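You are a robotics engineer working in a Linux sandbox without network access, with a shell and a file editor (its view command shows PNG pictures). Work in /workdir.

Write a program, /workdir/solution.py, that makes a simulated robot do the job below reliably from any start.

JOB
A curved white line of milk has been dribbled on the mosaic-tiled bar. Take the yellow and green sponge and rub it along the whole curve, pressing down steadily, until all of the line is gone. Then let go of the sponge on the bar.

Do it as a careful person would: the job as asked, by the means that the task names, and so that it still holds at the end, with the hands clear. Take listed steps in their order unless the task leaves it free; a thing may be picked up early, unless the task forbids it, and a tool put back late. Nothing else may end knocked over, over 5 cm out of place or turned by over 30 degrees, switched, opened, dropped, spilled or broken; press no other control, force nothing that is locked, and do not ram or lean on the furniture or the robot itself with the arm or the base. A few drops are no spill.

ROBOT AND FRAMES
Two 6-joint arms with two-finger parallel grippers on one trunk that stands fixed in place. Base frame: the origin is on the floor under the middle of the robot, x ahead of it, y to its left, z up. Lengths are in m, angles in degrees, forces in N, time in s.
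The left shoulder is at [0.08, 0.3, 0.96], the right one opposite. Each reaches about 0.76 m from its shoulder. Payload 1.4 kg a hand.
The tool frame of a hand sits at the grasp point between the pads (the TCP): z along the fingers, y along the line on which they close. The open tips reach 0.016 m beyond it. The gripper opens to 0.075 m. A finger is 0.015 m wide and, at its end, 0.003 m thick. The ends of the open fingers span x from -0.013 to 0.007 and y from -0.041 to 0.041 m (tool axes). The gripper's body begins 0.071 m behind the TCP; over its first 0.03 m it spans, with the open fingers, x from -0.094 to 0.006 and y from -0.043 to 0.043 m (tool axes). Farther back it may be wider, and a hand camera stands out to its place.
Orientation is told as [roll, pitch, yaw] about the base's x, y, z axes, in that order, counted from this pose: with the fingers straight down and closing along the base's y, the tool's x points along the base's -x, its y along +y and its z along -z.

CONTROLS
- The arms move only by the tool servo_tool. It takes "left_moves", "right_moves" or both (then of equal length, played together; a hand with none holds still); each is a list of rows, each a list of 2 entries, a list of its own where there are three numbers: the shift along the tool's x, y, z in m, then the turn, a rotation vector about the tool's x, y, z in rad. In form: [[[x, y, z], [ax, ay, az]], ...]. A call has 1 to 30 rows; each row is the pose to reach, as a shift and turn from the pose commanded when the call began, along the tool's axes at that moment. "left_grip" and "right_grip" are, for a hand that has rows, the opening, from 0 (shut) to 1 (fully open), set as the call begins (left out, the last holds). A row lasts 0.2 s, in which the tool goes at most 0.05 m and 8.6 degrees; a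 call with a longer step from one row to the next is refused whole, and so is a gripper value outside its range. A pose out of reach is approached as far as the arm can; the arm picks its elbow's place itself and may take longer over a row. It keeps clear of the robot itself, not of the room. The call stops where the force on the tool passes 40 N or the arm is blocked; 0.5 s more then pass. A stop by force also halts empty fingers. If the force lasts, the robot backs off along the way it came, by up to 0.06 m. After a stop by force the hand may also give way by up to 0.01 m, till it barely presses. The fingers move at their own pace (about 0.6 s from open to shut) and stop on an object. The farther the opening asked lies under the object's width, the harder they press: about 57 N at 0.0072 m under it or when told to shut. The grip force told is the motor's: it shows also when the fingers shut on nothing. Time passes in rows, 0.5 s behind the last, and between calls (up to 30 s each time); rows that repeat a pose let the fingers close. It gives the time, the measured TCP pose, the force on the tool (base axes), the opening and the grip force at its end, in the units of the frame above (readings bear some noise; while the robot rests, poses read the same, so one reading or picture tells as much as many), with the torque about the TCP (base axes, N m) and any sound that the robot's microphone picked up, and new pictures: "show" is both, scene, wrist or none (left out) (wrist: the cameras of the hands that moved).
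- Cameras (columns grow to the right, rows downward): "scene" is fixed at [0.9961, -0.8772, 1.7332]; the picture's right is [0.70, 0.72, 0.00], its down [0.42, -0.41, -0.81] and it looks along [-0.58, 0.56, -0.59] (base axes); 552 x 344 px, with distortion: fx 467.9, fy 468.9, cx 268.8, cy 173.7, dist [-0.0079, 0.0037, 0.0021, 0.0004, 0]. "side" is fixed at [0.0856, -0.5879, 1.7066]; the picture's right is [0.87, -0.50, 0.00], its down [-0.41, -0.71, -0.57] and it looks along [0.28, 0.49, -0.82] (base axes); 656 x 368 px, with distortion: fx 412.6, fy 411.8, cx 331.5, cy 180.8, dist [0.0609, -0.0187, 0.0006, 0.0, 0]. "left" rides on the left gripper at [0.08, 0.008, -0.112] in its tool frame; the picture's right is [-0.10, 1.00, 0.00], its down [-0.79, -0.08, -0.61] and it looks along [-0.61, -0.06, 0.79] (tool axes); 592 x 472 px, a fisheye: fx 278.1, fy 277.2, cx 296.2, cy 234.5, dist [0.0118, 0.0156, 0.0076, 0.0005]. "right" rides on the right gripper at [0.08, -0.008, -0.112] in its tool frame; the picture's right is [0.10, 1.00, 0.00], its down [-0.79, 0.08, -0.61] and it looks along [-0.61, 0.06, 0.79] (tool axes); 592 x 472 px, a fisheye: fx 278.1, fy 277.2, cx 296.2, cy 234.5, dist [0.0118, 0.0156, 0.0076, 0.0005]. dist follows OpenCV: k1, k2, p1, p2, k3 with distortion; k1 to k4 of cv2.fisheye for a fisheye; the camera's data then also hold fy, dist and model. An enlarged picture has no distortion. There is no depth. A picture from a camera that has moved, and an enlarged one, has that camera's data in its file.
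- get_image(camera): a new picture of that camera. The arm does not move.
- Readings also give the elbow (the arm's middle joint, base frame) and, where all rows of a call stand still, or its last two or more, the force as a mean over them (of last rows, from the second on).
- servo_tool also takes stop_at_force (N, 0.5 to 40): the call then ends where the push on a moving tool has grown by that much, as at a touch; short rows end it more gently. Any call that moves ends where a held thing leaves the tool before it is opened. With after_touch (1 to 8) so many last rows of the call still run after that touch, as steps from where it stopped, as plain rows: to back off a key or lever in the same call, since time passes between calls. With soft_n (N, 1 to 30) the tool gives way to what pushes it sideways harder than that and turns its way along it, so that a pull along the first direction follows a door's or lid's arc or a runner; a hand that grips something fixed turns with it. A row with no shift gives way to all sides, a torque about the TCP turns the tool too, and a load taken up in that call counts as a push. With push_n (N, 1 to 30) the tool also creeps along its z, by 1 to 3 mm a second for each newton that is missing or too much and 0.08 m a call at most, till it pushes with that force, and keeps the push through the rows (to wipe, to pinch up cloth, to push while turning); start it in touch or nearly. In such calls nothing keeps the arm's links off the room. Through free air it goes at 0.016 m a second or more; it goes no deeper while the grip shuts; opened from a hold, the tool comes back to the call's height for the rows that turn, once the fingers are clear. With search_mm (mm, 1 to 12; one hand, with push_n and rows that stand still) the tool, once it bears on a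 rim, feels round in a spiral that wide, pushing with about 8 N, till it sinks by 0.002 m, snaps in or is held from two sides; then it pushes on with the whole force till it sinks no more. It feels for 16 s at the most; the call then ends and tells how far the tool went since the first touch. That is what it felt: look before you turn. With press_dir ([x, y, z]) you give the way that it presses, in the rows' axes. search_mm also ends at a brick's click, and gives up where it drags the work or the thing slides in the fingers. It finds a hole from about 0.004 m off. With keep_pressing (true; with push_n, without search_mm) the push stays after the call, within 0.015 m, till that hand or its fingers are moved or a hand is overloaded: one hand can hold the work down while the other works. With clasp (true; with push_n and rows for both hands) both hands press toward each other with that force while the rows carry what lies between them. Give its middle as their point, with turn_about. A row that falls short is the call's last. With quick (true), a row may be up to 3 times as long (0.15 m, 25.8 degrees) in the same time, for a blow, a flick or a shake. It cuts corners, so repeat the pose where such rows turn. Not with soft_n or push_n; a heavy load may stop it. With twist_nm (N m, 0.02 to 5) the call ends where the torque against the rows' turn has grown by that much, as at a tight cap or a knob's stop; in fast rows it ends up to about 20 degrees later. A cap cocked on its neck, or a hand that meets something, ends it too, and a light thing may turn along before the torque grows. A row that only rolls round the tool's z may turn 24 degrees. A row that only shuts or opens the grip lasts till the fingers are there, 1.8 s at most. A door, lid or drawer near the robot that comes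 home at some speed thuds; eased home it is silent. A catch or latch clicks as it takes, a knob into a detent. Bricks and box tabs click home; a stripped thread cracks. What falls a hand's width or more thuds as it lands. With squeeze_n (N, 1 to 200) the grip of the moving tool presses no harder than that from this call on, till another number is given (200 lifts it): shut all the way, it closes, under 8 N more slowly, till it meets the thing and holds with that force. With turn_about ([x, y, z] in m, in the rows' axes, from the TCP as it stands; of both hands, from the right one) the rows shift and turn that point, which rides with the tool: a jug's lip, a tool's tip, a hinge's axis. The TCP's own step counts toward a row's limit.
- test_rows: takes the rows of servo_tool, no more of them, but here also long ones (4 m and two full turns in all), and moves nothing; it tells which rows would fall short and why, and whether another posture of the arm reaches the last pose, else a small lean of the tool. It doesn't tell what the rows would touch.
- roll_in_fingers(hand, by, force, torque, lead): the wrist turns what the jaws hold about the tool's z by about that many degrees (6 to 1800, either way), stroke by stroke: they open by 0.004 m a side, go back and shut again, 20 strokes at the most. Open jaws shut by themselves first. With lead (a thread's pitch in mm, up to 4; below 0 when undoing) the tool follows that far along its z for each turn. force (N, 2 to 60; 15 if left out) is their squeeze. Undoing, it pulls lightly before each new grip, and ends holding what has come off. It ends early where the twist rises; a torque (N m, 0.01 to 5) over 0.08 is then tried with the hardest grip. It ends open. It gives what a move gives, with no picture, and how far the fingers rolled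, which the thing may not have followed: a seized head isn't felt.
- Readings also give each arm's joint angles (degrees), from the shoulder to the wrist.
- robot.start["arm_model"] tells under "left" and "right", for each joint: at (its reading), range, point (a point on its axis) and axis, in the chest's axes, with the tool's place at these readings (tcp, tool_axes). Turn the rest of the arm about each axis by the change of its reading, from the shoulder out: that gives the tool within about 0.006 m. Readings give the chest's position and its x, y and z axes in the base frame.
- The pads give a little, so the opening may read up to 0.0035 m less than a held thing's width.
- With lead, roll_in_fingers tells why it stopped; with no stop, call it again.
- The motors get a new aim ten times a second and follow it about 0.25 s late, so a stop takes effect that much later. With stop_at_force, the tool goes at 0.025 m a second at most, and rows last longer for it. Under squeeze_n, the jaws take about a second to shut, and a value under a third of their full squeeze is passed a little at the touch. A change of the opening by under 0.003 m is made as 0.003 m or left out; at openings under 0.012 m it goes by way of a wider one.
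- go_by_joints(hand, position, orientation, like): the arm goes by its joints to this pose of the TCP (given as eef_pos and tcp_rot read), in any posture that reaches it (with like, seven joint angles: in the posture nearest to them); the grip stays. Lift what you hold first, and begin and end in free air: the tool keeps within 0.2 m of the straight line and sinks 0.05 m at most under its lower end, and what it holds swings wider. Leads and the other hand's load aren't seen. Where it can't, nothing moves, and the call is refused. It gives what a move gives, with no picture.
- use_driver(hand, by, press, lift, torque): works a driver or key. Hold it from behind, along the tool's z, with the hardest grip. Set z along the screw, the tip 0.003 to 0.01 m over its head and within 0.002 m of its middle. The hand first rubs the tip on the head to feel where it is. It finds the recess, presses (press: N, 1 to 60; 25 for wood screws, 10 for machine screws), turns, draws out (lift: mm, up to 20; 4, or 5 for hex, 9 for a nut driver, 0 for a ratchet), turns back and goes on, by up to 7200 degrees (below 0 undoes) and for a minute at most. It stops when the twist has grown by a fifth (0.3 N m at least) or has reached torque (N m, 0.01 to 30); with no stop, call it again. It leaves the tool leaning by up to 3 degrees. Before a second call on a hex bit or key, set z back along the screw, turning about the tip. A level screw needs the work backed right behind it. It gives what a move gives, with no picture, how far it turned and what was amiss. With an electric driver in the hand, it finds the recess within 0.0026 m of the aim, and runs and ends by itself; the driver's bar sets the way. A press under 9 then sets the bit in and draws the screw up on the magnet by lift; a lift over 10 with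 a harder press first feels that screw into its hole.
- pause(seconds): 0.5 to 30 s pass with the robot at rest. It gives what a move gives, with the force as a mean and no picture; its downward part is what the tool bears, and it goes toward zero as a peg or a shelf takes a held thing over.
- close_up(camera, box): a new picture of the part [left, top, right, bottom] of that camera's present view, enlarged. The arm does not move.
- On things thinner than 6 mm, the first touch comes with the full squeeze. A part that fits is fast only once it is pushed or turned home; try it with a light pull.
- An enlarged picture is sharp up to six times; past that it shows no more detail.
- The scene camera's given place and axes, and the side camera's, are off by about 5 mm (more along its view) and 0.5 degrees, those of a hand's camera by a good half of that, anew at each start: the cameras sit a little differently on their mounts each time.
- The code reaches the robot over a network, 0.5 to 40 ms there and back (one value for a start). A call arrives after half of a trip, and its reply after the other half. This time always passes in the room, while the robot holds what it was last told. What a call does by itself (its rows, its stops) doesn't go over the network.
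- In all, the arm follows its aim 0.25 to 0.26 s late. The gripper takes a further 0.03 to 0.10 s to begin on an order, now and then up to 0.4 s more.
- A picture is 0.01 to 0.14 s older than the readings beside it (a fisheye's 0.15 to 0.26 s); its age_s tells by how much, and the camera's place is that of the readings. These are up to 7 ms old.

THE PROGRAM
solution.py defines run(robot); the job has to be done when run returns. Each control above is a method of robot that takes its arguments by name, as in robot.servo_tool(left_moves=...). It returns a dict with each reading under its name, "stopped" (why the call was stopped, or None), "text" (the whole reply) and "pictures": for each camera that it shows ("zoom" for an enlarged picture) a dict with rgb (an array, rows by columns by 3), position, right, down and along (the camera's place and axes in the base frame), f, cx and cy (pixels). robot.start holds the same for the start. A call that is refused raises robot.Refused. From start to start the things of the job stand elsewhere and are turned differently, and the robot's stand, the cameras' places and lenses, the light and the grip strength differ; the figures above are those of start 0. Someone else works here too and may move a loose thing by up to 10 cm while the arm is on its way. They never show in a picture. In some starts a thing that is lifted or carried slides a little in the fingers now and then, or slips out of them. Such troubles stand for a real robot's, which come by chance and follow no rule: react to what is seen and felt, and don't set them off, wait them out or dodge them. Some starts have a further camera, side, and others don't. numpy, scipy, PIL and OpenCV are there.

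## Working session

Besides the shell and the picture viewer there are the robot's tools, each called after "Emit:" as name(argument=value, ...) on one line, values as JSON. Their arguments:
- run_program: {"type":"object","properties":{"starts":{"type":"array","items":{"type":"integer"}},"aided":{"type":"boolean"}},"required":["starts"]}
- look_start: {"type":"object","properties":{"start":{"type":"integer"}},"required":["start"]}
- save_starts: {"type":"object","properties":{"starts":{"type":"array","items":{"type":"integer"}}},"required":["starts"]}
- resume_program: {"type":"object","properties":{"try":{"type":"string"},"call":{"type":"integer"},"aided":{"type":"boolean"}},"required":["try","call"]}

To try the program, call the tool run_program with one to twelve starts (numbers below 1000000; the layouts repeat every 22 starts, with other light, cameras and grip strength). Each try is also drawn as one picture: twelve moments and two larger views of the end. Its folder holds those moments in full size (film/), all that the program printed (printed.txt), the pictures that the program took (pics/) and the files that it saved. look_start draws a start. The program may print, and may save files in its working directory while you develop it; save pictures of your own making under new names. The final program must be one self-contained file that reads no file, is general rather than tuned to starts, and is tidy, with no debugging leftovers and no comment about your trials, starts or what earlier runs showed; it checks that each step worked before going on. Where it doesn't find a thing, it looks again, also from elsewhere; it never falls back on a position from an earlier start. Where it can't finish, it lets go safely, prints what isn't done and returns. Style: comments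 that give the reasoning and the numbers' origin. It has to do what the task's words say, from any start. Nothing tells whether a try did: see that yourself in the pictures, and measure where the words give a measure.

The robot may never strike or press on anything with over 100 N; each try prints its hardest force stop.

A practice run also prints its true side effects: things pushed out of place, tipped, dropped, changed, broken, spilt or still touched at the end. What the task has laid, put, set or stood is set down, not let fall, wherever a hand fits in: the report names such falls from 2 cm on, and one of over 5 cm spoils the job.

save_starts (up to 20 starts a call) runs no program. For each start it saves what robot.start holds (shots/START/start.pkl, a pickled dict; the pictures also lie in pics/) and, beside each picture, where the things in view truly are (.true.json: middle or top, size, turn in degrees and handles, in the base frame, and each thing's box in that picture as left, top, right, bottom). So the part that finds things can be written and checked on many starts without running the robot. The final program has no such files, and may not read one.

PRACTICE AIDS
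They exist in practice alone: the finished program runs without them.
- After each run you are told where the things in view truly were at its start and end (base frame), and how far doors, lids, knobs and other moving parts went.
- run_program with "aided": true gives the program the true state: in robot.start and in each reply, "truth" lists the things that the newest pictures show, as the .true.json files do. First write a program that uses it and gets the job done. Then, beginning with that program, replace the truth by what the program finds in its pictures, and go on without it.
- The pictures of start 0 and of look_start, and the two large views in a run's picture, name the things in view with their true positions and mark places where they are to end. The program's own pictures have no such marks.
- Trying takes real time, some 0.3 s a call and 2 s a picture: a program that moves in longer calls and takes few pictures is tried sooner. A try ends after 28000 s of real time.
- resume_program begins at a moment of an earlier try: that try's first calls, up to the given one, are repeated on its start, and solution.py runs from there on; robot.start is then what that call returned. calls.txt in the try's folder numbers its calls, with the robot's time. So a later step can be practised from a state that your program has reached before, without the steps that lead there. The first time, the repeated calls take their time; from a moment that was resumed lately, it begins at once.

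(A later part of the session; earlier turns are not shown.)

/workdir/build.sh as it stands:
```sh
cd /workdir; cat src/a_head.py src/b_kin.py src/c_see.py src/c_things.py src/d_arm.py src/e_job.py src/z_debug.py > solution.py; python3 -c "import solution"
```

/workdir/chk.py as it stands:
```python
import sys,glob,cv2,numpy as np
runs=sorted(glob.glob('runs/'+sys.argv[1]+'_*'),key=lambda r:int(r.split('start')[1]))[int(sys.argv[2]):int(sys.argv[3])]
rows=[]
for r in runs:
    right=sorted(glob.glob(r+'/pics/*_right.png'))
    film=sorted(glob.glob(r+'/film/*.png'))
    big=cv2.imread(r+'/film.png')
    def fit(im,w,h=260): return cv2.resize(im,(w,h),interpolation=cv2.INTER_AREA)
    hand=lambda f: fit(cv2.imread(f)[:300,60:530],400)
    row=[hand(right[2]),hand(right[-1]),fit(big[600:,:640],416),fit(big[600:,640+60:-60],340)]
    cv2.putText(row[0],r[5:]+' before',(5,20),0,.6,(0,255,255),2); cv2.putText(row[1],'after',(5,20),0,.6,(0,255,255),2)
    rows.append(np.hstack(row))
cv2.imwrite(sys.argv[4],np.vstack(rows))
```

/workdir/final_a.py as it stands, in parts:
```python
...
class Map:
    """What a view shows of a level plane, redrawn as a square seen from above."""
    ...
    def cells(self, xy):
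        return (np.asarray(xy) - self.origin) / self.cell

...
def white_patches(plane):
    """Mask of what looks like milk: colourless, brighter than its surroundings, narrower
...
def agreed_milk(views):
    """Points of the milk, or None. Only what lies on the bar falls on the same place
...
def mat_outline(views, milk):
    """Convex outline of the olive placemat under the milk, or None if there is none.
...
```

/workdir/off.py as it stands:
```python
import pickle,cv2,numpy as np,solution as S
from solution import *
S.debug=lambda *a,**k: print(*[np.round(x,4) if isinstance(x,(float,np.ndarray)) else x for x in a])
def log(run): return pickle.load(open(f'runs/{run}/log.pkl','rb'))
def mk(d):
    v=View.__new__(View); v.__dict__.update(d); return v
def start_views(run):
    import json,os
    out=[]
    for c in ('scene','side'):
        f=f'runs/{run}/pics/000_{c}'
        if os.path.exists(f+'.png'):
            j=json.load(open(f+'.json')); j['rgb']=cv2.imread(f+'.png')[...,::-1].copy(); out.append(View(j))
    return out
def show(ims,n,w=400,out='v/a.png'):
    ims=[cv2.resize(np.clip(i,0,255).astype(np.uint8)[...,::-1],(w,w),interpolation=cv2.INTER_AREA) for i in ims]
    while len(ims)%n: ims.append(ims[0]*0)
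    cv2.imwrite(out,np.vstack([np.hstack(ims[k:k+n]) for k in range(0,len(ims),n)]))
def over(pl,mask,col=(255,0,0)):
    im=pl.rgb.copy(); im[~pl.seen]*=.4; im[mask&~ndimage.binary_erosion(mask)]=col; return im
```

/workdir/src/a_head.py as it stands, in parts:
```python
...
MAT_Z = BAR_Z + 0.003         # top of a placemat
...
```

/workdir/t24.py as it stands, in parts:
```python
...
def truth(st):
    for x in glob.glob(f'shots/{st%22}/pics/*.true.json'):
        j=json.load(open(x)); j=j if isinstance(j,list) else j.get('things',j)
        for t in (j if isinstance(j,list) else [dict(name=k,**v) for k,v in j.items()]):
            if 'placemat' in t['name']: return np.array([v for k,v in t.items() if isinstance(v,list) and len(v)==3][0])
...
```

View /workdir/v/a.png

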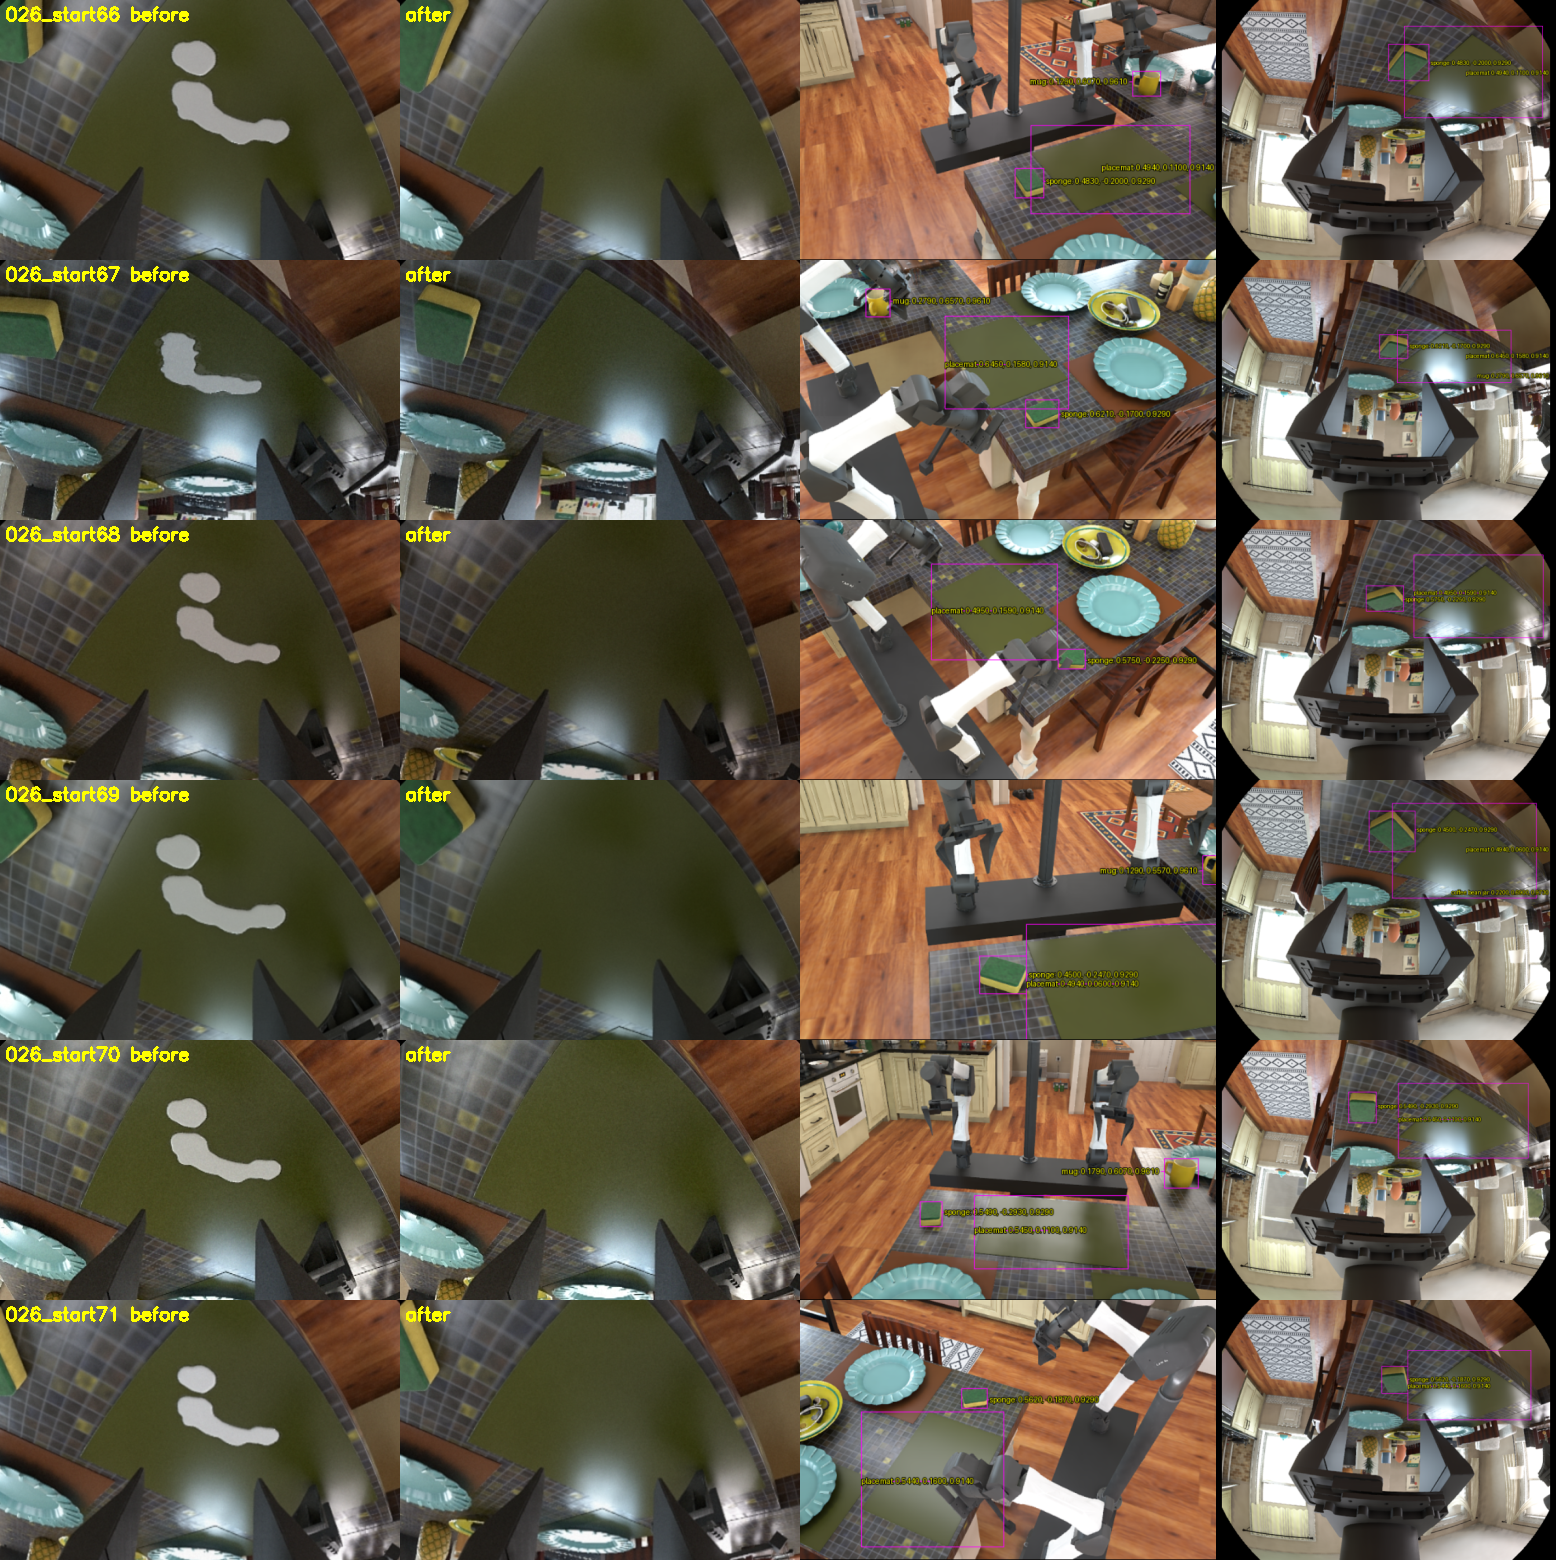

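View /workdir/v/b.png

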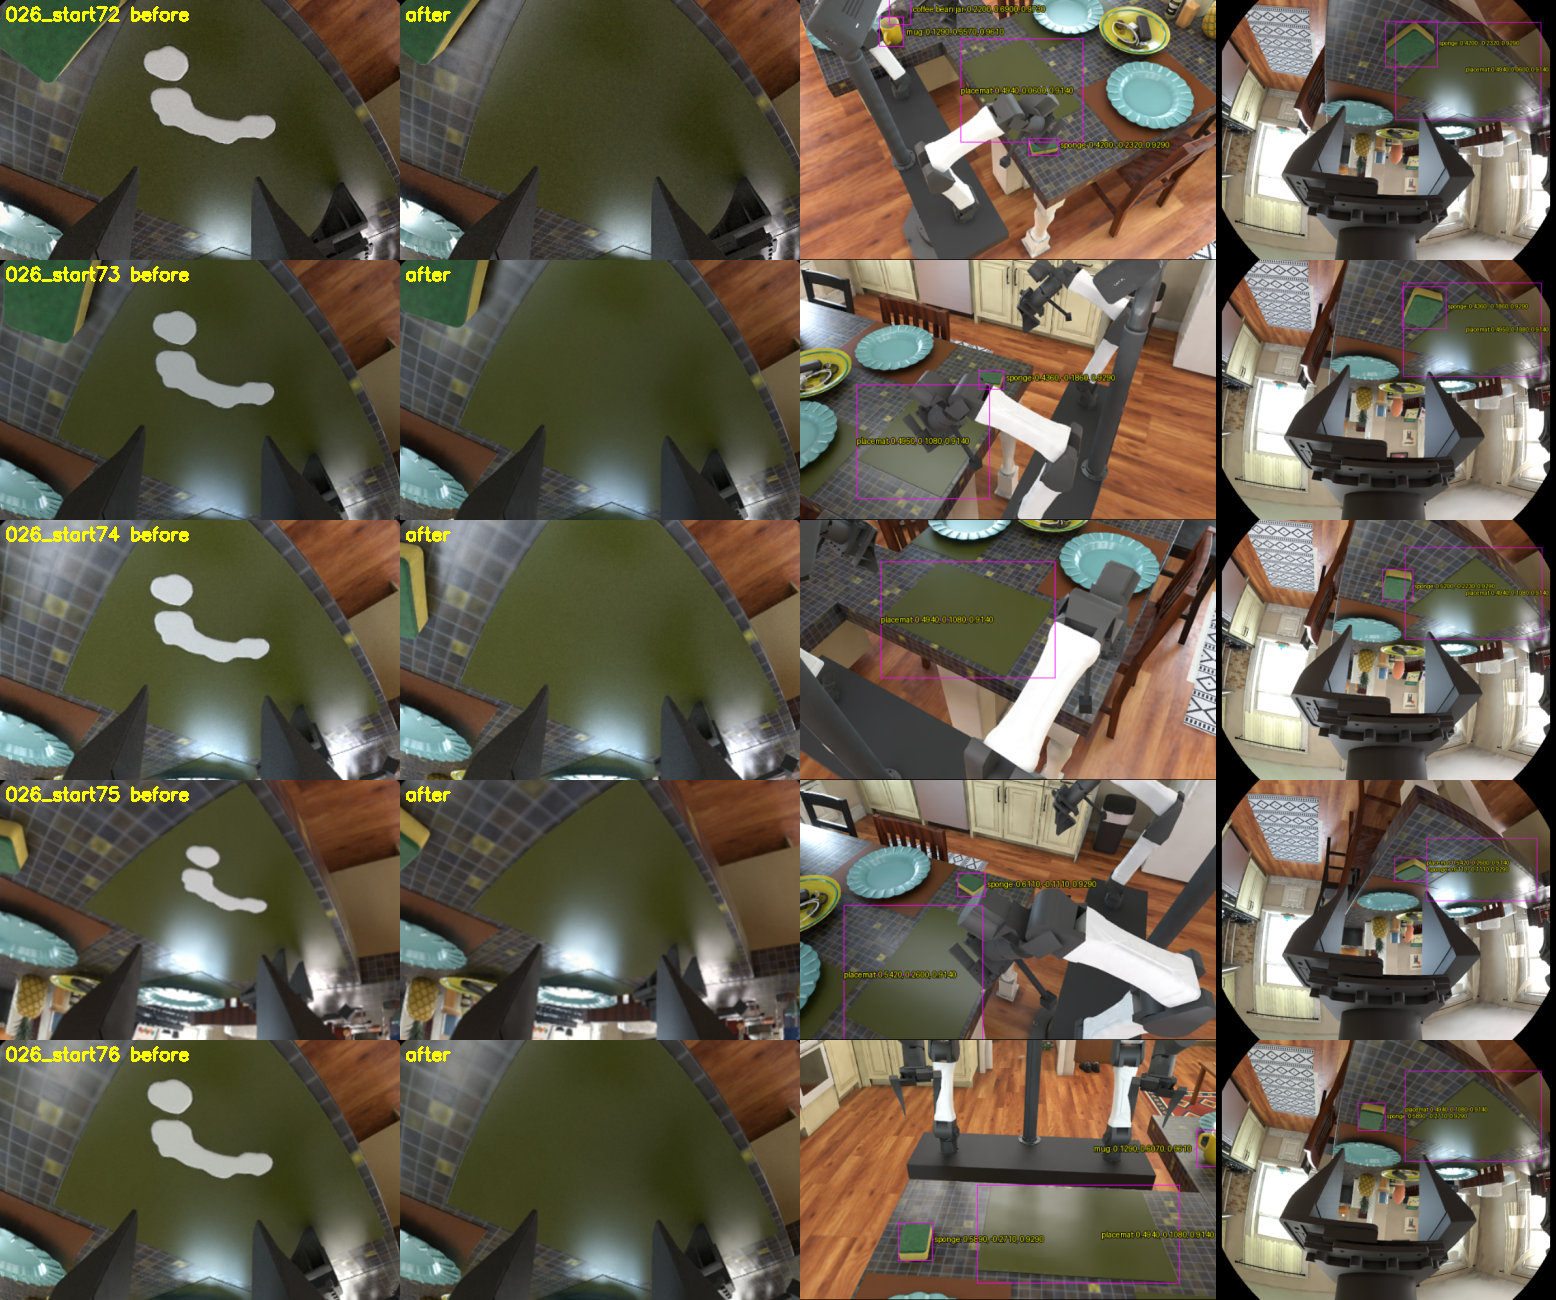

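Emit:
run_program(starts=[77,78,79,80,81,82,83,84,85,86,87])

```text
start 77: the program ran to its end; ended at 139 s after 79 calls; force stops 0; side effects: none; picture: runs/027_start77/film.png
truly, at the start (base frame, m): sponge middle [0.425, -0.203, 0.929]; placemat middle [0.495, 0.107, 0.914], turned -90.0 degrees; mug middle [0.129, 0.607, 0.961], turned -130.0 degrees
truly, at the end (base frame, m): sponge middle [0.43, -0.184, 0.929]; placemat middle [0.495, 0.109, 0.914], turned -90.0 degrees; mug middle [0.129, 0.607, 0.961], turned -130.0 degrees

start 78: the program ran to its end; ended at 120 s after 62 calls; force stops 0; side effects: none; picture: runs/027_start78/film.png
truly, at the start (base frame, m): sponge middle [0.584, -0.277, 0.929]; placemat middle [0.495, 0.107, 0.914], turned -90.0 degrees; mug middle [0.129, 0.607, 0.961], turned -130.0 degrees
truly, at the end (base frame, m): sponge middle [0.561, -0.241, 0.929]; placemat middle [0.495, 0.106, 0.914], turned -90.0 degrees; mug middle [0.129, 0.607, 0.961], turned -130.0 degrees

start 79: the program ran to its end; ended at 140 s after 76 calls; force stops 0; side effects: none; picture: runs/027_start79/film.png
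truly, at the start (base frame, m): sponge middle [0.623, -0.32, 0.929]; mug middle [0.129, 0.557, 0.961], turned -130.0 degrees; placemat middle [0.495, 0.057, 0.914], turned -90.0 degrees; coffee bean jar middle [0.22, 0.69, 0.973], turned -90.0 degrees; ground coffee glass middle [0.36, 0.72, 0.951], turned -90.0 degrees
truly, at the end (base frame, m): sponge middle [0.601, -0.274, 0.929]; placemat middle [0.495, 0.057, 0.914], turned -90.0 degrees; mug middle [0.129, 0.557, 0.961], turned -130.0 degrees; coffee bean jar middle [0.22, 0.69, 0.973], turned -90.0 degrees

start 80: the program ran to its end; ended at 141 s after 78 calls; force stops 0; side effects: none; picture: runs/027_start80/film.png
truly, at the start (base frame, m): sponge middle [0.56, -0.071, 0.929]; mug middle [0.129, 0.707, 0.961], turned -130.0 degrees; coffee bean jar middle [0.22, 0.84, 0.973], turned -90.0 degrees; placemat middle [0.495, 0.207, 0.914], turned -90.0 degrees; ground coffee glass middle [0.36, 0.87, 0.951], turned -90.0 degrees
truly, at the end (base frame, m): sponge middle [0.561, -0.078, 0.929]; placemat middle [0.496, 0.206, 0.914], turned -90.0 degrees

start 81: the program ran to its end; ended at 165 s after 93 calls; force stops 0; side effects: wing sponge on the floor; picture: runs/027_start81/film.png
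truly, at the start (base frame, m): sponge middle [0.634, -0.322, 0.929]; mug middle [0.179, 0.557, 0.961], turned -130.0 degrees; placemat middle [0.545, 0.057, 0.914], turned -90.0 degrees; coffee bean jar middle [0.27, 0.69, 0.973], turned -90.0 degrees
truly, at the end (base frame, m): sponge middle [0.576, -0.518, 0.016]; mug middle [0.179, 0.557, 0.961], turned -130.0 degrees; placemat middle [0.546, 0.059, 0.914], turned -90.0 degrees; coffee bean jar middle [0.27, 0.69, 0.973], turned -90.0 degrees
Not done: wiping up the milk (the sponge was not found lying flat on the bar)

start 82: the program ran to its end; ended at 146 s after 78 calls; force stops 0; side effects: none; picture: runs/027_start82/film.png
truly, at the start (base frame, m): sponge middle [0.553, -0.024, 0.929]; placemat middle [0.545, 0.257, 0.914], turned -90.0 degrees
truly, at the end (base frame, m): sponge middle [0.562, -0.021, 0.929]; placemat middle [0.545, 0.259, 0.914], turned -90.0 degrees

start 83: the program ran to its end; ended at 142 s after 75 calls; force stops 0; side effects: none; picture: runs/027_start83/film.png
truly, at the start (base frame, m): sponge middle [0.621, -0.293, 0.929]; placemat middle [0.495, 0.107, 0.914], turned -90.0 degrees; mug middle [0.129, 0.607, 0.961], turned -130.0 degrees
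truly, at the end (base frame, m): sponge middle [0.602, -0.254, 0.929]; placemat middle [0.495, 0.106, 0.914], turned -90.0 degrees; mug middle [0.129, 0.607, 0.961], turned -130.0 degrees

start 84: the program ran to its end; ended at 127 s after 68 calls; force stops 0; side effects: none; picture: runs/027_start84/film.png
truly, at the start (base frame, m): sponge middle [0.522, -0.317, 0.929]; mug middle [0.179, 0.557, 0.961], turned -130.0 degrees; placemat middle [0.545, 0.057, 0.914], turned -90.0 degrees; coffee bean jar middle [0.27, 0.69, 0.973], turned -90.0 degrees; ground coffee glass middle [0.41, 0.72, 0.951], turned -90.0 degrees
truly, at the end (base frame, m): sponge middle [0.52, -0.275, 0.929]; mug middle [0.179, 0.557, 0.961], turned -130.0 degrees; placemat middle [0.545, 0.059, 0.914], turned -90.0 degrees; coffee bean jar middle [0.27, 0.69, 0.973], turned -90.0 degrees

start 85: the program ran to its end; ended at 121 s after 62 calls; force stops 0; side effects: none; picture: runs/027_start85/film.png
truly, at the start (base frame, m): sponge middle [0.525, -0.312, 0.929]; placemat middle [0.495, 0.107, 0.914], turned -90.0 degrees; mug middle [0.129, 0.607, 0.961], turned -130.0 degrees
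truly, at the end (base frame, m): sponge middle [0.513, -0.271, 0.929]; placemat middle [0.494, 0.109, 0.914], turned -90.0 degrees; mug middle [0.129, 0.607, 0.961], turned -130.0 degrees

start 86: the program ran to its end; ended at 119 s after 62 calls; force stops 0; side effects: none; picture: runs/027_start86/film.png
truly, at the start (base frame, m): sponge middle [0.544, -0.268, 0.929]; placemat middle [0.495, 0.107, 0.914], turned -90.0 degrees; mug middle [0.129, 0.607, 0.961], turned -130.0 degrees
truly, at the end (base frame, m): sponge middle [0.528, -0.231, 0.929]; placemat middle [0.494, 0.108, 0.914], turned -90.0 degrees; mug middle [0.129, 0.607, 0.961], turned -130.0 degrees

start 87: the program ran to its end; ended at 124 s after 64 calls; force stops 0; side effects: none; picture: runs/027_start87/film.png
truly, at the start (base frame, m): sponge middle [0.523, -0.259, 0.929]; placemat middle [0.545, 0.107, 0.914], turned -90.0 degrees; mug middle [0.179, 0.607, 0.961], turned -130.0 degrees; coffee bean jar middle [0.27, 0.74, 0.973], turned -90.0 degrees
truly, at the end (base frame, m): sponge middle [0.514, -0.219, 0.929]; placemat middle [0.545, 0.107, 0.914], turned -90.0 degrees; mug middle [0.179, 0.607, 0.961], turned -130.0 degrees
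```

```bash
cd /workdir && python3 - <<'E'
import glob,cv2,numpy as np
r='runs/026_start67/pics/'
fs=[r+'000_scene.png']+sorted(glob.glob(r+'*_left.png'))[1:3]+sorted(glob.glob(r+'*_right.png'))[1:3]+['shots/1/pics/000_scene.png']
ims=[]
for f in fs:
    im=cv2.imread(f)
    im=im[:300,100:500] if 'scene' not in f else im[20:260,120:440]
    im=cv2.resize(im,(520,390),interpolation=cv2.INTER_CUBIC); cv2.putText(im,f[-22:],(5,20),0,.6,(0,255,255),2); ims.append(im)
cv2.imwrite('v/c.png',np.vstack([np.hstack(ims[:3]),np.hstack(ims[3:])]))
E
```

```text
(no output)
```

View /workdir/v/c.png

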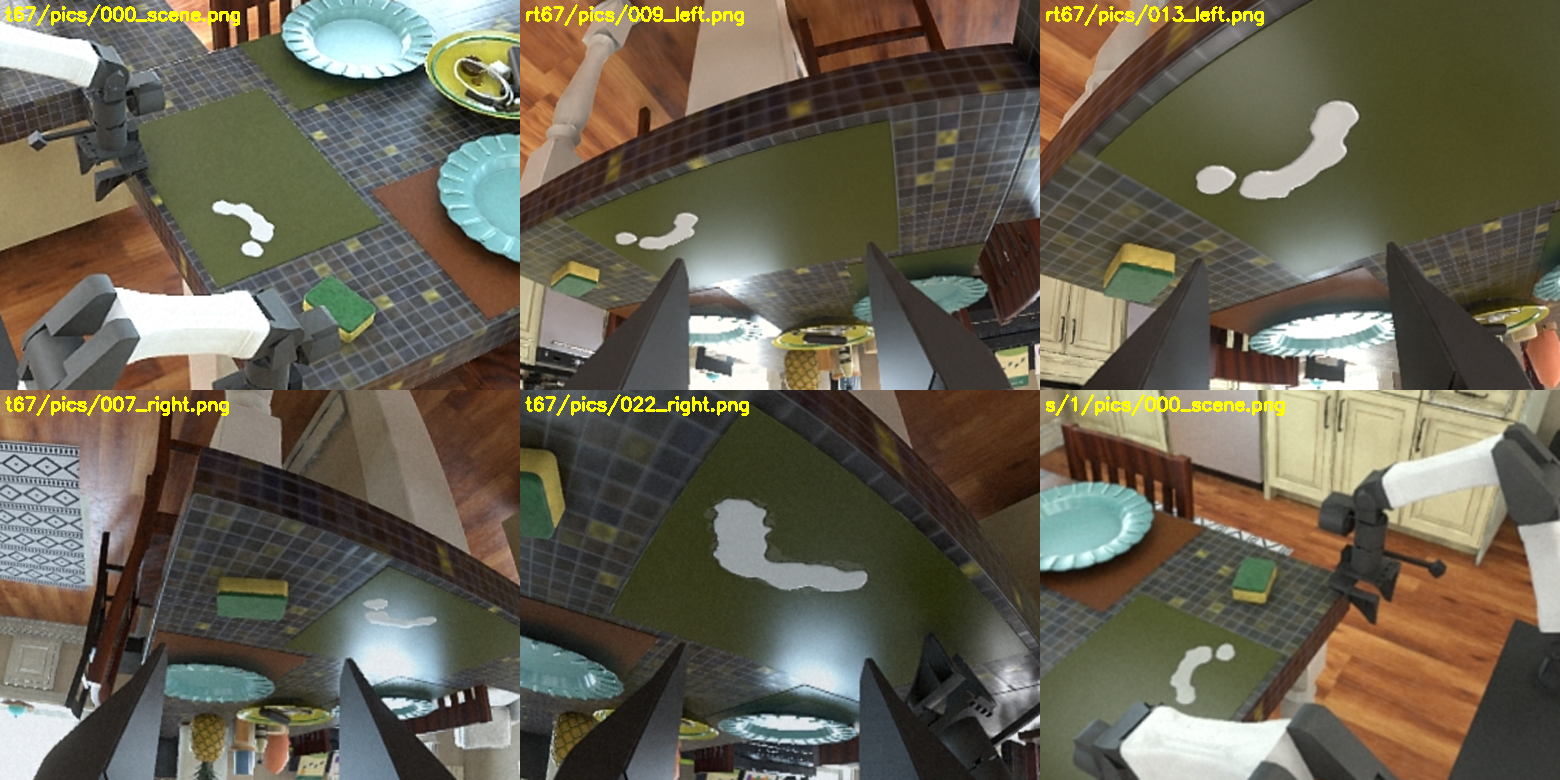

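View /workdir/runs/027_start81/film.png

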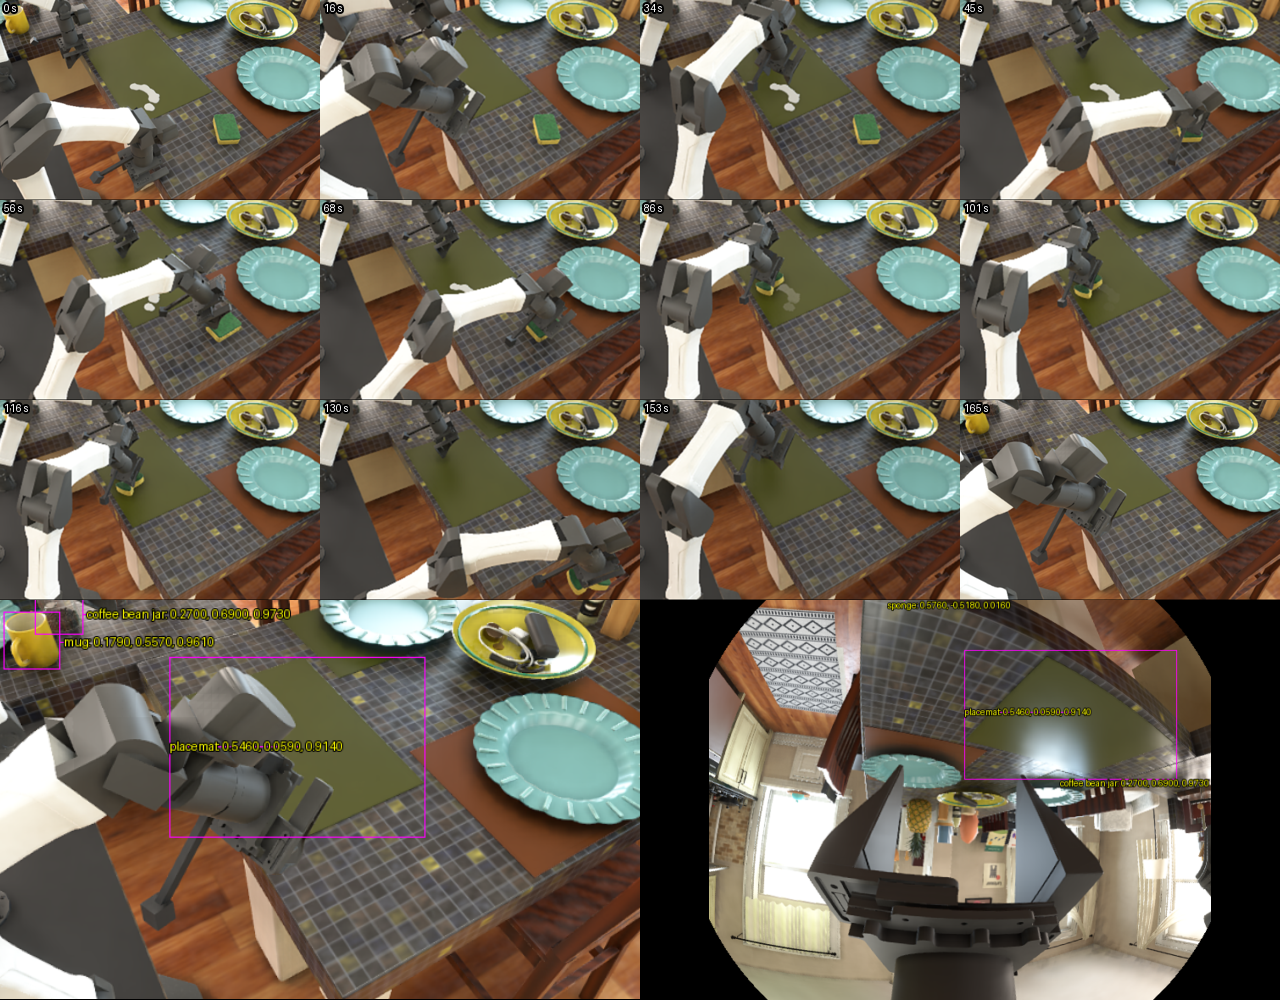

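```bash
cd /workdir && cat runs/027_start81/calls.txt | tr '\n' ';' ; ls runs/027_start81/pics | grep png | tr '\n' ' '; python3 - <<'E'
import glob,cv2,numpy as np
fs=sorted(glob.glob('runs/027_start81/pics/*_right.png'))[1:13]
ims=[]
for f in fs:
    im=cv2.resize(cv2.imread(f)[:380,50:540],(392,304),interpolation=cv2.INTER_AREA); cv2.putText(im,f[-13:],(5,20),0,.6,(0,255,255),2); ims.append(im)
while len(ims)%4: ims.append(ims[0]*0)
cv2.imwrite('v/c.png',np.vstack([np.hstack(ims[k:k+4]) for k in range(0,len(ims),4)]))
E
```

```text
1 1.4 s servo_tool;2 3.5 s servo_tool;3 4.9 s servo_tool;4 7.0 s servo_tool;5 8.1 s pause;6 8.1 s get_image;7 10.0 s pause;8 10.0 s get_image;9 16.4 s servo_tool;10 17.5 s pause;11 17.5 s get_image;12 19.2 s servo_tool;13 20.3 s pause;14 20.3 s get_image;15 22.8 s servo_tool;16 23.9 s pause;17 23.9 s get_image;18 26.8 s servo_tool;19 28.8 s servo_tool;20 30.7 s servo_tool;21 31.8 s pause;22 34.4 s servo_tool;23 35.4 s pause;24 35.5 s get_image;25 39.0 s servo_tool;26 40.0 s pause;27 40.1 s get_image;28 42.3 s servo_tool;29 44.2 s servo_tool;30 45.2 s servo_tool;31 46.7 s servo_tool;32 49.0 s servo_tool;33 49.8 s servo_tool;34 51.1 s servo_tool;35 53.3 s servo_tool;36 55.3 s servo_tool;37 56.3 s pause;38 56.3 s get_image;39 59.5 s servo_tool;40 60.5 s pause;41 60.5 s get_image;42 62.6 s servo_tool;43 64.0 s servo_tool;44 65.3 s servo_tool;45 66.3 s pause;46 67.7 s servo_tool;47 68.7 s pause;48 72.6 s servo_tool;49 74.3 s servo_tool;50 77.5 s servo_tool;51 79.8 s servo_tool;52 83.5 s servo_tool;53 86.3 s servo_tool;54 90.5 s servo_tool;55 93.4 s servo_tool;56 97.8 s servo_tool;57 100.5 s servo_tool;58 104.9 s servo_tool;59 108.0 s servo_tool;60 112.6 s servo_tool;61 115.5 s servo_tool;62 119.7 s servo_tool;63 122.7 s servo_tool;64 124.8 s servo_tool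;65 125.7 s servo_tool;66 130.5 s servo_tool;67 131.8 s servo_tool;68 132.8 s servo_tool;69 133.9 s servo_tool;70 135.7 s servo_tool;71 136.7 s pause;72 136.7 s get_image;73 138.2 s servo_tool;74 141.2 s servo_tool;75 142.2 s pause;76 142.2 s get_image;77 143.2 s get_image;78 143.3 s get_image;79 146.0 s servo_tool;80 147.0 s pause;81 147.0 s get_image;82 149.3 s servo_tool;83 150.4 s pause;84 150.4 s get_image;85 153.4 s servo_tool;86 154.4 s pause;87 154.5 s get_image;88 157.6 s servo_tool;89 159.2 s servo_tool;90 160.9 s servo_tool;91 161.7 s servo_tool;92 162.4 s servo_tool;93 164.8 s servo_tool;000_left.png 000_right.png 000_scene.png 000_side.png 007_right.png 009_left.png 013_left.png 016_left.png 020_left.png 029_right.png 033_right.png 047_right.png 050_right.png 092_right.png 097_right.png 098_scene.png 099_side.png 102_right.png 105_right.png 109_right.png 
```

View /workdir/v/c.png

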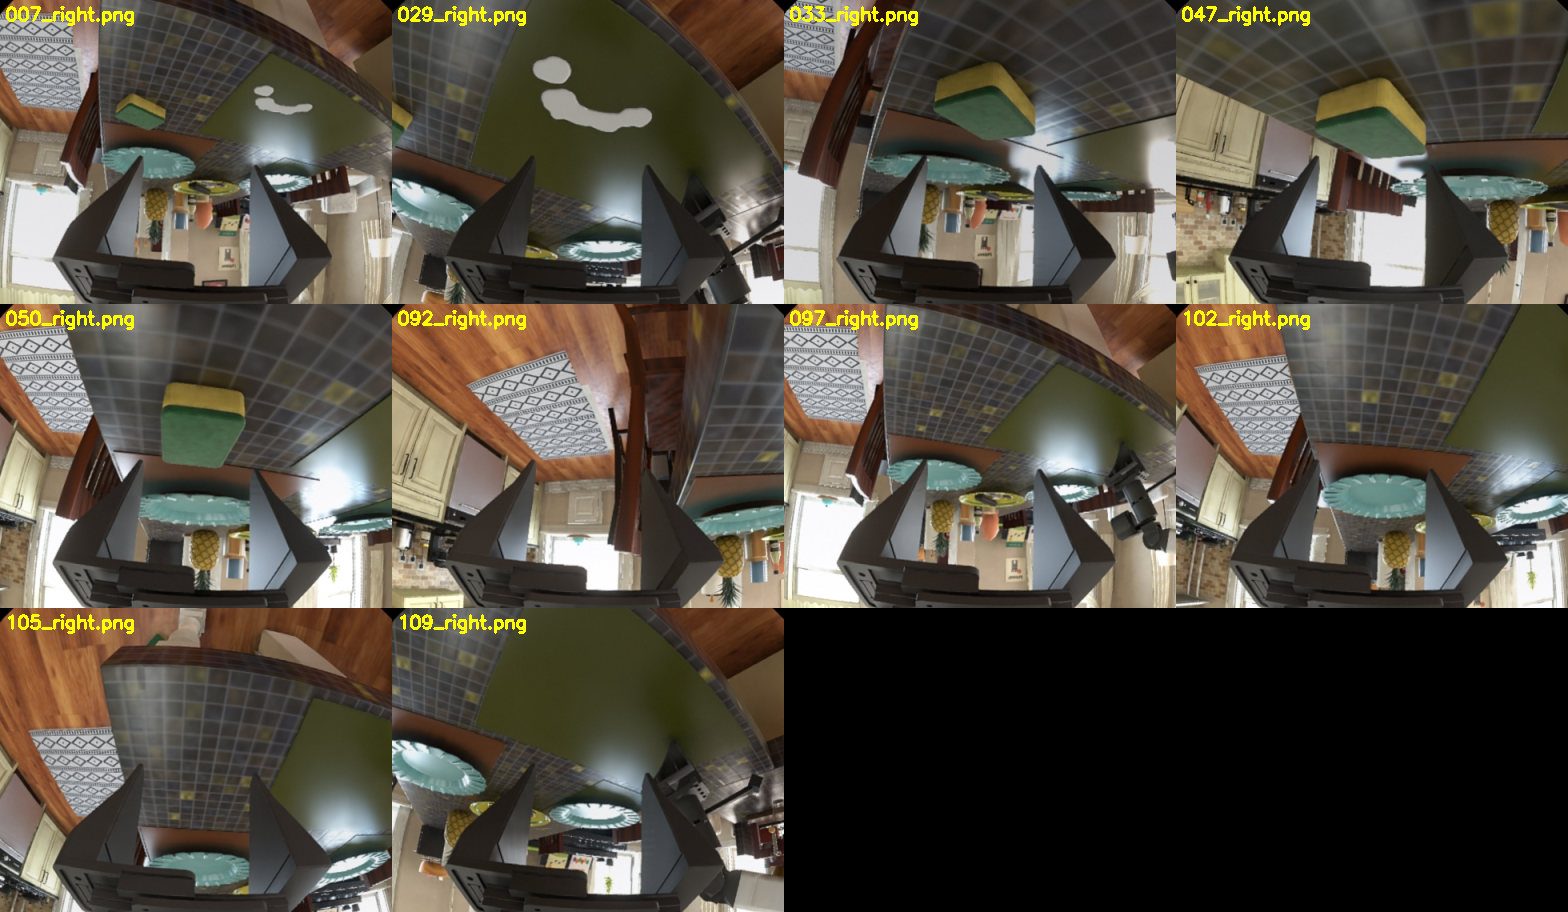

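```bash
cd /workdir && sh build.sh && python3 chk.py 027 0 6 v/a.png; python3 chk.py 027 6 12 v/b.png
```

```text
(no output)
```

Emit:
run_program(starts=[81])

```text
start 81: the program ran to its end; ended at 173 s after 99 calls; force stops 0; side effects: wing sponge tipped; wing sponge on the floor; picture: runs/028_start81/film.png
truly, at the start (base frame, m): sponge middle [0.634, -0.322, 0.929]; mug middle [0.179, 0.557, 0.961], turned -130.0 degrees; placemat middle [0.545, 0.057, 0.914], turned -90.0 degrees; coffee bean jar middle [0.27, 0.69, 0.973], turned -90.0 degrees
truly, at the end (base frame, m): sponge middle [0.606, -0.397, 0.016]; mug middle [0.179, 0.557, 0.961], turned -130.0 degrees; placemat middle [0.545, 0.06, 0.914], turned -90.0 degrees; coffee bean jar middle [0.27, 0.69, 0.973], turned -90.0 degrees
Not done: wiping up the milk (the sponge was not found lying flat on the bar)
```

```bash
cd /workdir && grep -E " look | milk | pin |rests|set down|incomplete" runs/028_start81/debug.txt | cut -c1-200 | head -24; cat > t28.py <<'E'
from off import *
S.debug=lambda *a,**k:None
run='028_start81'; L=log(run)
ov=[mk(v) for t,a,v in L if t=='look'][:2]; sv=start_views(run); close=[mk(v) for t,a,v in L if t=='look'][2:6]
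rough=agreed_milk(ov+sv); print(rough.mean(0),np.ptp(rough,axis=0))
ims=[]
for v in ov+sv+close:
    m=mat_outline([v],rough); print(None if m is None else (m[:,0].min(0),m[:,0].max(0)))
    pl=Map(v,MAT_Z,rough.mean(0),.42,.002); im=np.clip(pl.rgb*1.2,0,255).astype(np.uint8).copy()
    w=white_patches(pl); im[w]=(0,0,255)
    if m is not None: cv2.polylines(im,[pl.cells(m[:,0]).astype(np.int32)],True,(255,0,0),1)
    ims.append(im)
show(ims,4,390,'v/c.png')
E
python3 t28.py
```

```text
1 look right [ 2.0036 -0.4404  0.0154] 0.0056 0.6842 [0.0006 0.0008]
3 look left [-0.5119 -0.4954 -2.0465] 0.0048 0.6851 [0.0002 0.0008]
15 look left [-0.3695  1.006  -2.224 ] 0.0014 0.604 [-0.0002  0.0008]
17 look left [ 0.1448  1.5577 -2.0869] -0.0013 0.5571 [-0.0002  0.0008]
19 look left [-0.2173 -0.4777 -1.4683] -0.0009 0.6823 [0.     0.0006]
20 pin [0.5124 0.1968 0.933 ] [0.5106 0.1951 0.9305] [ 0.  -0.9 11.8] [-0.0235  0.0073 -0.039 ]
22 look right [ 1.5187  0.6089 -0.5367] 0.0018 0.6149 [0.0008 0.001 ]
23 milk right [ 0.4976 -0.0598] [0.075 0.147] [0.094 0.156]
26 look right [ 1.6985 -0.5437 -0.454 ] 0.0032 0.5979 [0.0008 0.0008]
41 look right [ 2.1081 -0.2862 -0.1647] 0.0007 0.658 [0.0008 0.0006]
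51 look right [ 1.9794 -0.3962 -0.1842] 0.0017 0.6844 [0.0008 0.0006]
104 set down [ 0.002  -0.0006  0.0011] [-4.9  2.1 -0.1]
106 look right [ 3.0251 -0.706  -0.1512] 0.001 0.4165 [0.0008 0.0006]
109 rests None (array([ 0.6295, -0.5196]), np.float64(0.03500786209895053))
111 look right [ 2.0222 -0.7363 -0.2406] 0.0028 0.7504 [0.0008 0.0006]
127 look right [ 2.2207 -0.4025 -0.3221] 0.0035 0.7816 [0.0008 0.0008]
132 look right [ 2.2969 -0.4246 -0.8147] 0.0032 0.7447 [0.0008 0.0008]
136 look right [ 1.3409  0.454  -0.4671] 0.0006 0.5838 [0.0008 0.0008]
141 look left [-0.3613  0.4377 -2.104 ] -0.0015 0.59 [0.     0.0006]
[ 0.4897798 -0.0596333] [0.094 0.156]
(array([ 0.3777798, -0.1656333], dtype=float32), array([0.7077798, 0.2843667], dtype=float32))
(array([ 0.2487798, -0.4596333], dtype=float32), array([0.8847798, 0.3353667], dtype=float32))
(array([ 0.3807798, -0.1626333], dtype=float32), array([0.7077798, 0.2843667], dtype=float32))
(array([ 0.3717798, -0.1806333], dtype=float32), array([0.6927798, 0.2393667], dtype=float32))
(array([ 0.3627798, -0.4596333], dtype=float32), array([0.7587798, 0.2243667], dtype=float32))
(array([ 0.2787798, -0.4596333], dtype=float32), array([0.8427798, 0.3263667], dtype=float32))
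(array([ 0.3177798, -0.4596333], dtype=float32), array([0.7527798, 0.2093667], dtype=float32))
(array([ 0.3807798, -0.1626333], dtype=float32), array([0.7077798, 0.2033667], dtype=float32))
```

View /workdir/v/c.png

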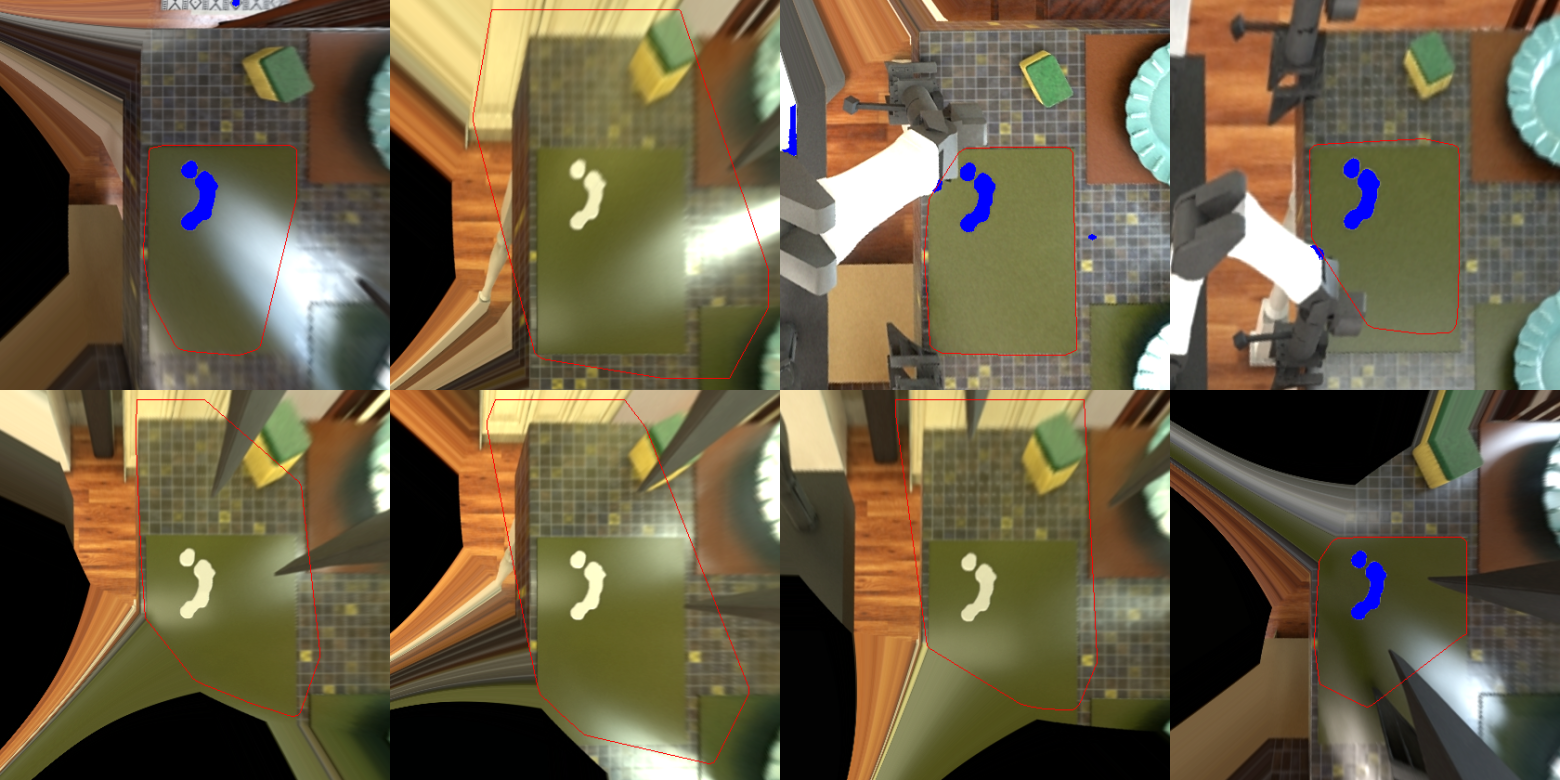

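```bash
cd /workdir && cat > t29.py <<'E'
from off import *
import glob
from t24 import truth
S.debug=lambda *a,**k:None
def lr(rgb): 
    l=np.log(rgb.astype(float)+5); return np.stack([l[...,1]-l[...,0],l[...,1]-l[...,2]],-1)
rows=[]
for run in sorted(sum([glob.glob(f'runs/{n}*') for n in ('019','021','022','025','028')],[])):
    L=log(run[5:]); mat=truth(int(run.split('start')[1]))
    for side in ('left','right'):
        vs=[mk(v) for t,a,v in L if t=='look' and a[0]==side]
        if len(vs)<2: continue
        pl=Map(vs[1],MAT_Z,mat[:2]+[-.05,-.118],.09,.001); g=pl.rgb[...,1]
        milk=np.median(lr(pl.rgb)[(g>np.percentile(g,92))&pl.seen],0)
        ov=vs[0]
        pl=Map(ov,MAT_Z,mat[:2],.45,.003); d=pl.xy-mat[:2]
        tiles=(np.abs(d[...,0])<.14)&(np.abs(d[...,1])>.245)&(np.abs(d[...,1])<.34)&pl.seen
        tile=np.median(lr(pl.rgb)[tiles],0)
        body=ov.rgb[385:450,250:340].reshape(-1,3).mean(0)
        st=cv2.imread(f'{run}/pics/000_{side}.png')[...,::-1]
        body0=st[385:450,250:340].reshape(-1,3).mean(0)
        allpx=ov.rgb[(ov.rgb.max(2)>0)&(ov.rgb.max(2)<245)]
        bright=allpx[allpx.min(1)>np.percentile(allpx.min(1),85)]
        rows.append((run[5:],side,*milk,*tile,*lr(body),*lr(body0),*np.median(lr(bright),0),*np.median(lr(allpx),0)))
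for side in ('left','right'):
    R=np.array([r[2:] for r in rows if r[1]==side])
    print(side,'milk',R[:,:2].mean(0).round(3),R[:,:2].std(0).round(3),R[:,:2].min(0).round(2),R[:,:2].max(0).round(2))
    for k,n in enumerate(('tile','body','body0','bright','all')):
        d=R[:,2*k+2:2*k+4]-R[:,:2]; print('  ',n,d.mean(0).round(3),d.std(0).round(3),np.abs(d-d.mean(0)).max(0).round(3))
print([ (r[0],r[1],np.round(r[2:],2).tolist()) for r in rows if r[0].startswith('028')])
E
python3 t29.py
```

```text
left milk [0.015 0.021] [0.023 0.042] [-0.02 -0.04] [0.07 0.23]
   tile [-0.032  0.111] [0.013 0.032] [0.039 0.083]
   body [-0.042  0.009] [0.007 0.009] [0.016 0.021]
   body0 [-0.021  0.001] [0.008 0.008] [0.018 0.029]
   bright [-0.027  0.09 ] [0.014 0.025] [0.045 0.083]
   all [-0.034  0.103] [0.008 0.011] [0.018 0.025]
right milk [0.005 0.016] [0.034 0.023] [-0.1  -0.04] [0.08 0.06]
   tile [-0.036  0.016] [0.009 0.013] [0.028 0.035]
   body [-0.076  0.048] [0.011 0.01 ] [0.027 0.025]
   body0 [-0.032  0.018] [0.007 0.008] [0.017 0.027]
   bright [-0.011  0.013] [0.008 0.017] [0.019 0.049]
   all [-0.051  0.083] [0.01 0.01] [0.031 0.03 ]
[('028_start81', 'left', [-0.02, 0.23, -0.06, 0.37, -0.06, 0.26, -0.04, 0.26, -0.04, 0.3, -0.06, 0.33]), ('028_start81', 'right', [-0.01, 0.04, -0.06, 0.08, -0.09, 0.1, -0.05, 0.06, -0.0, 0.01, -0.06, 0.11])]
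```

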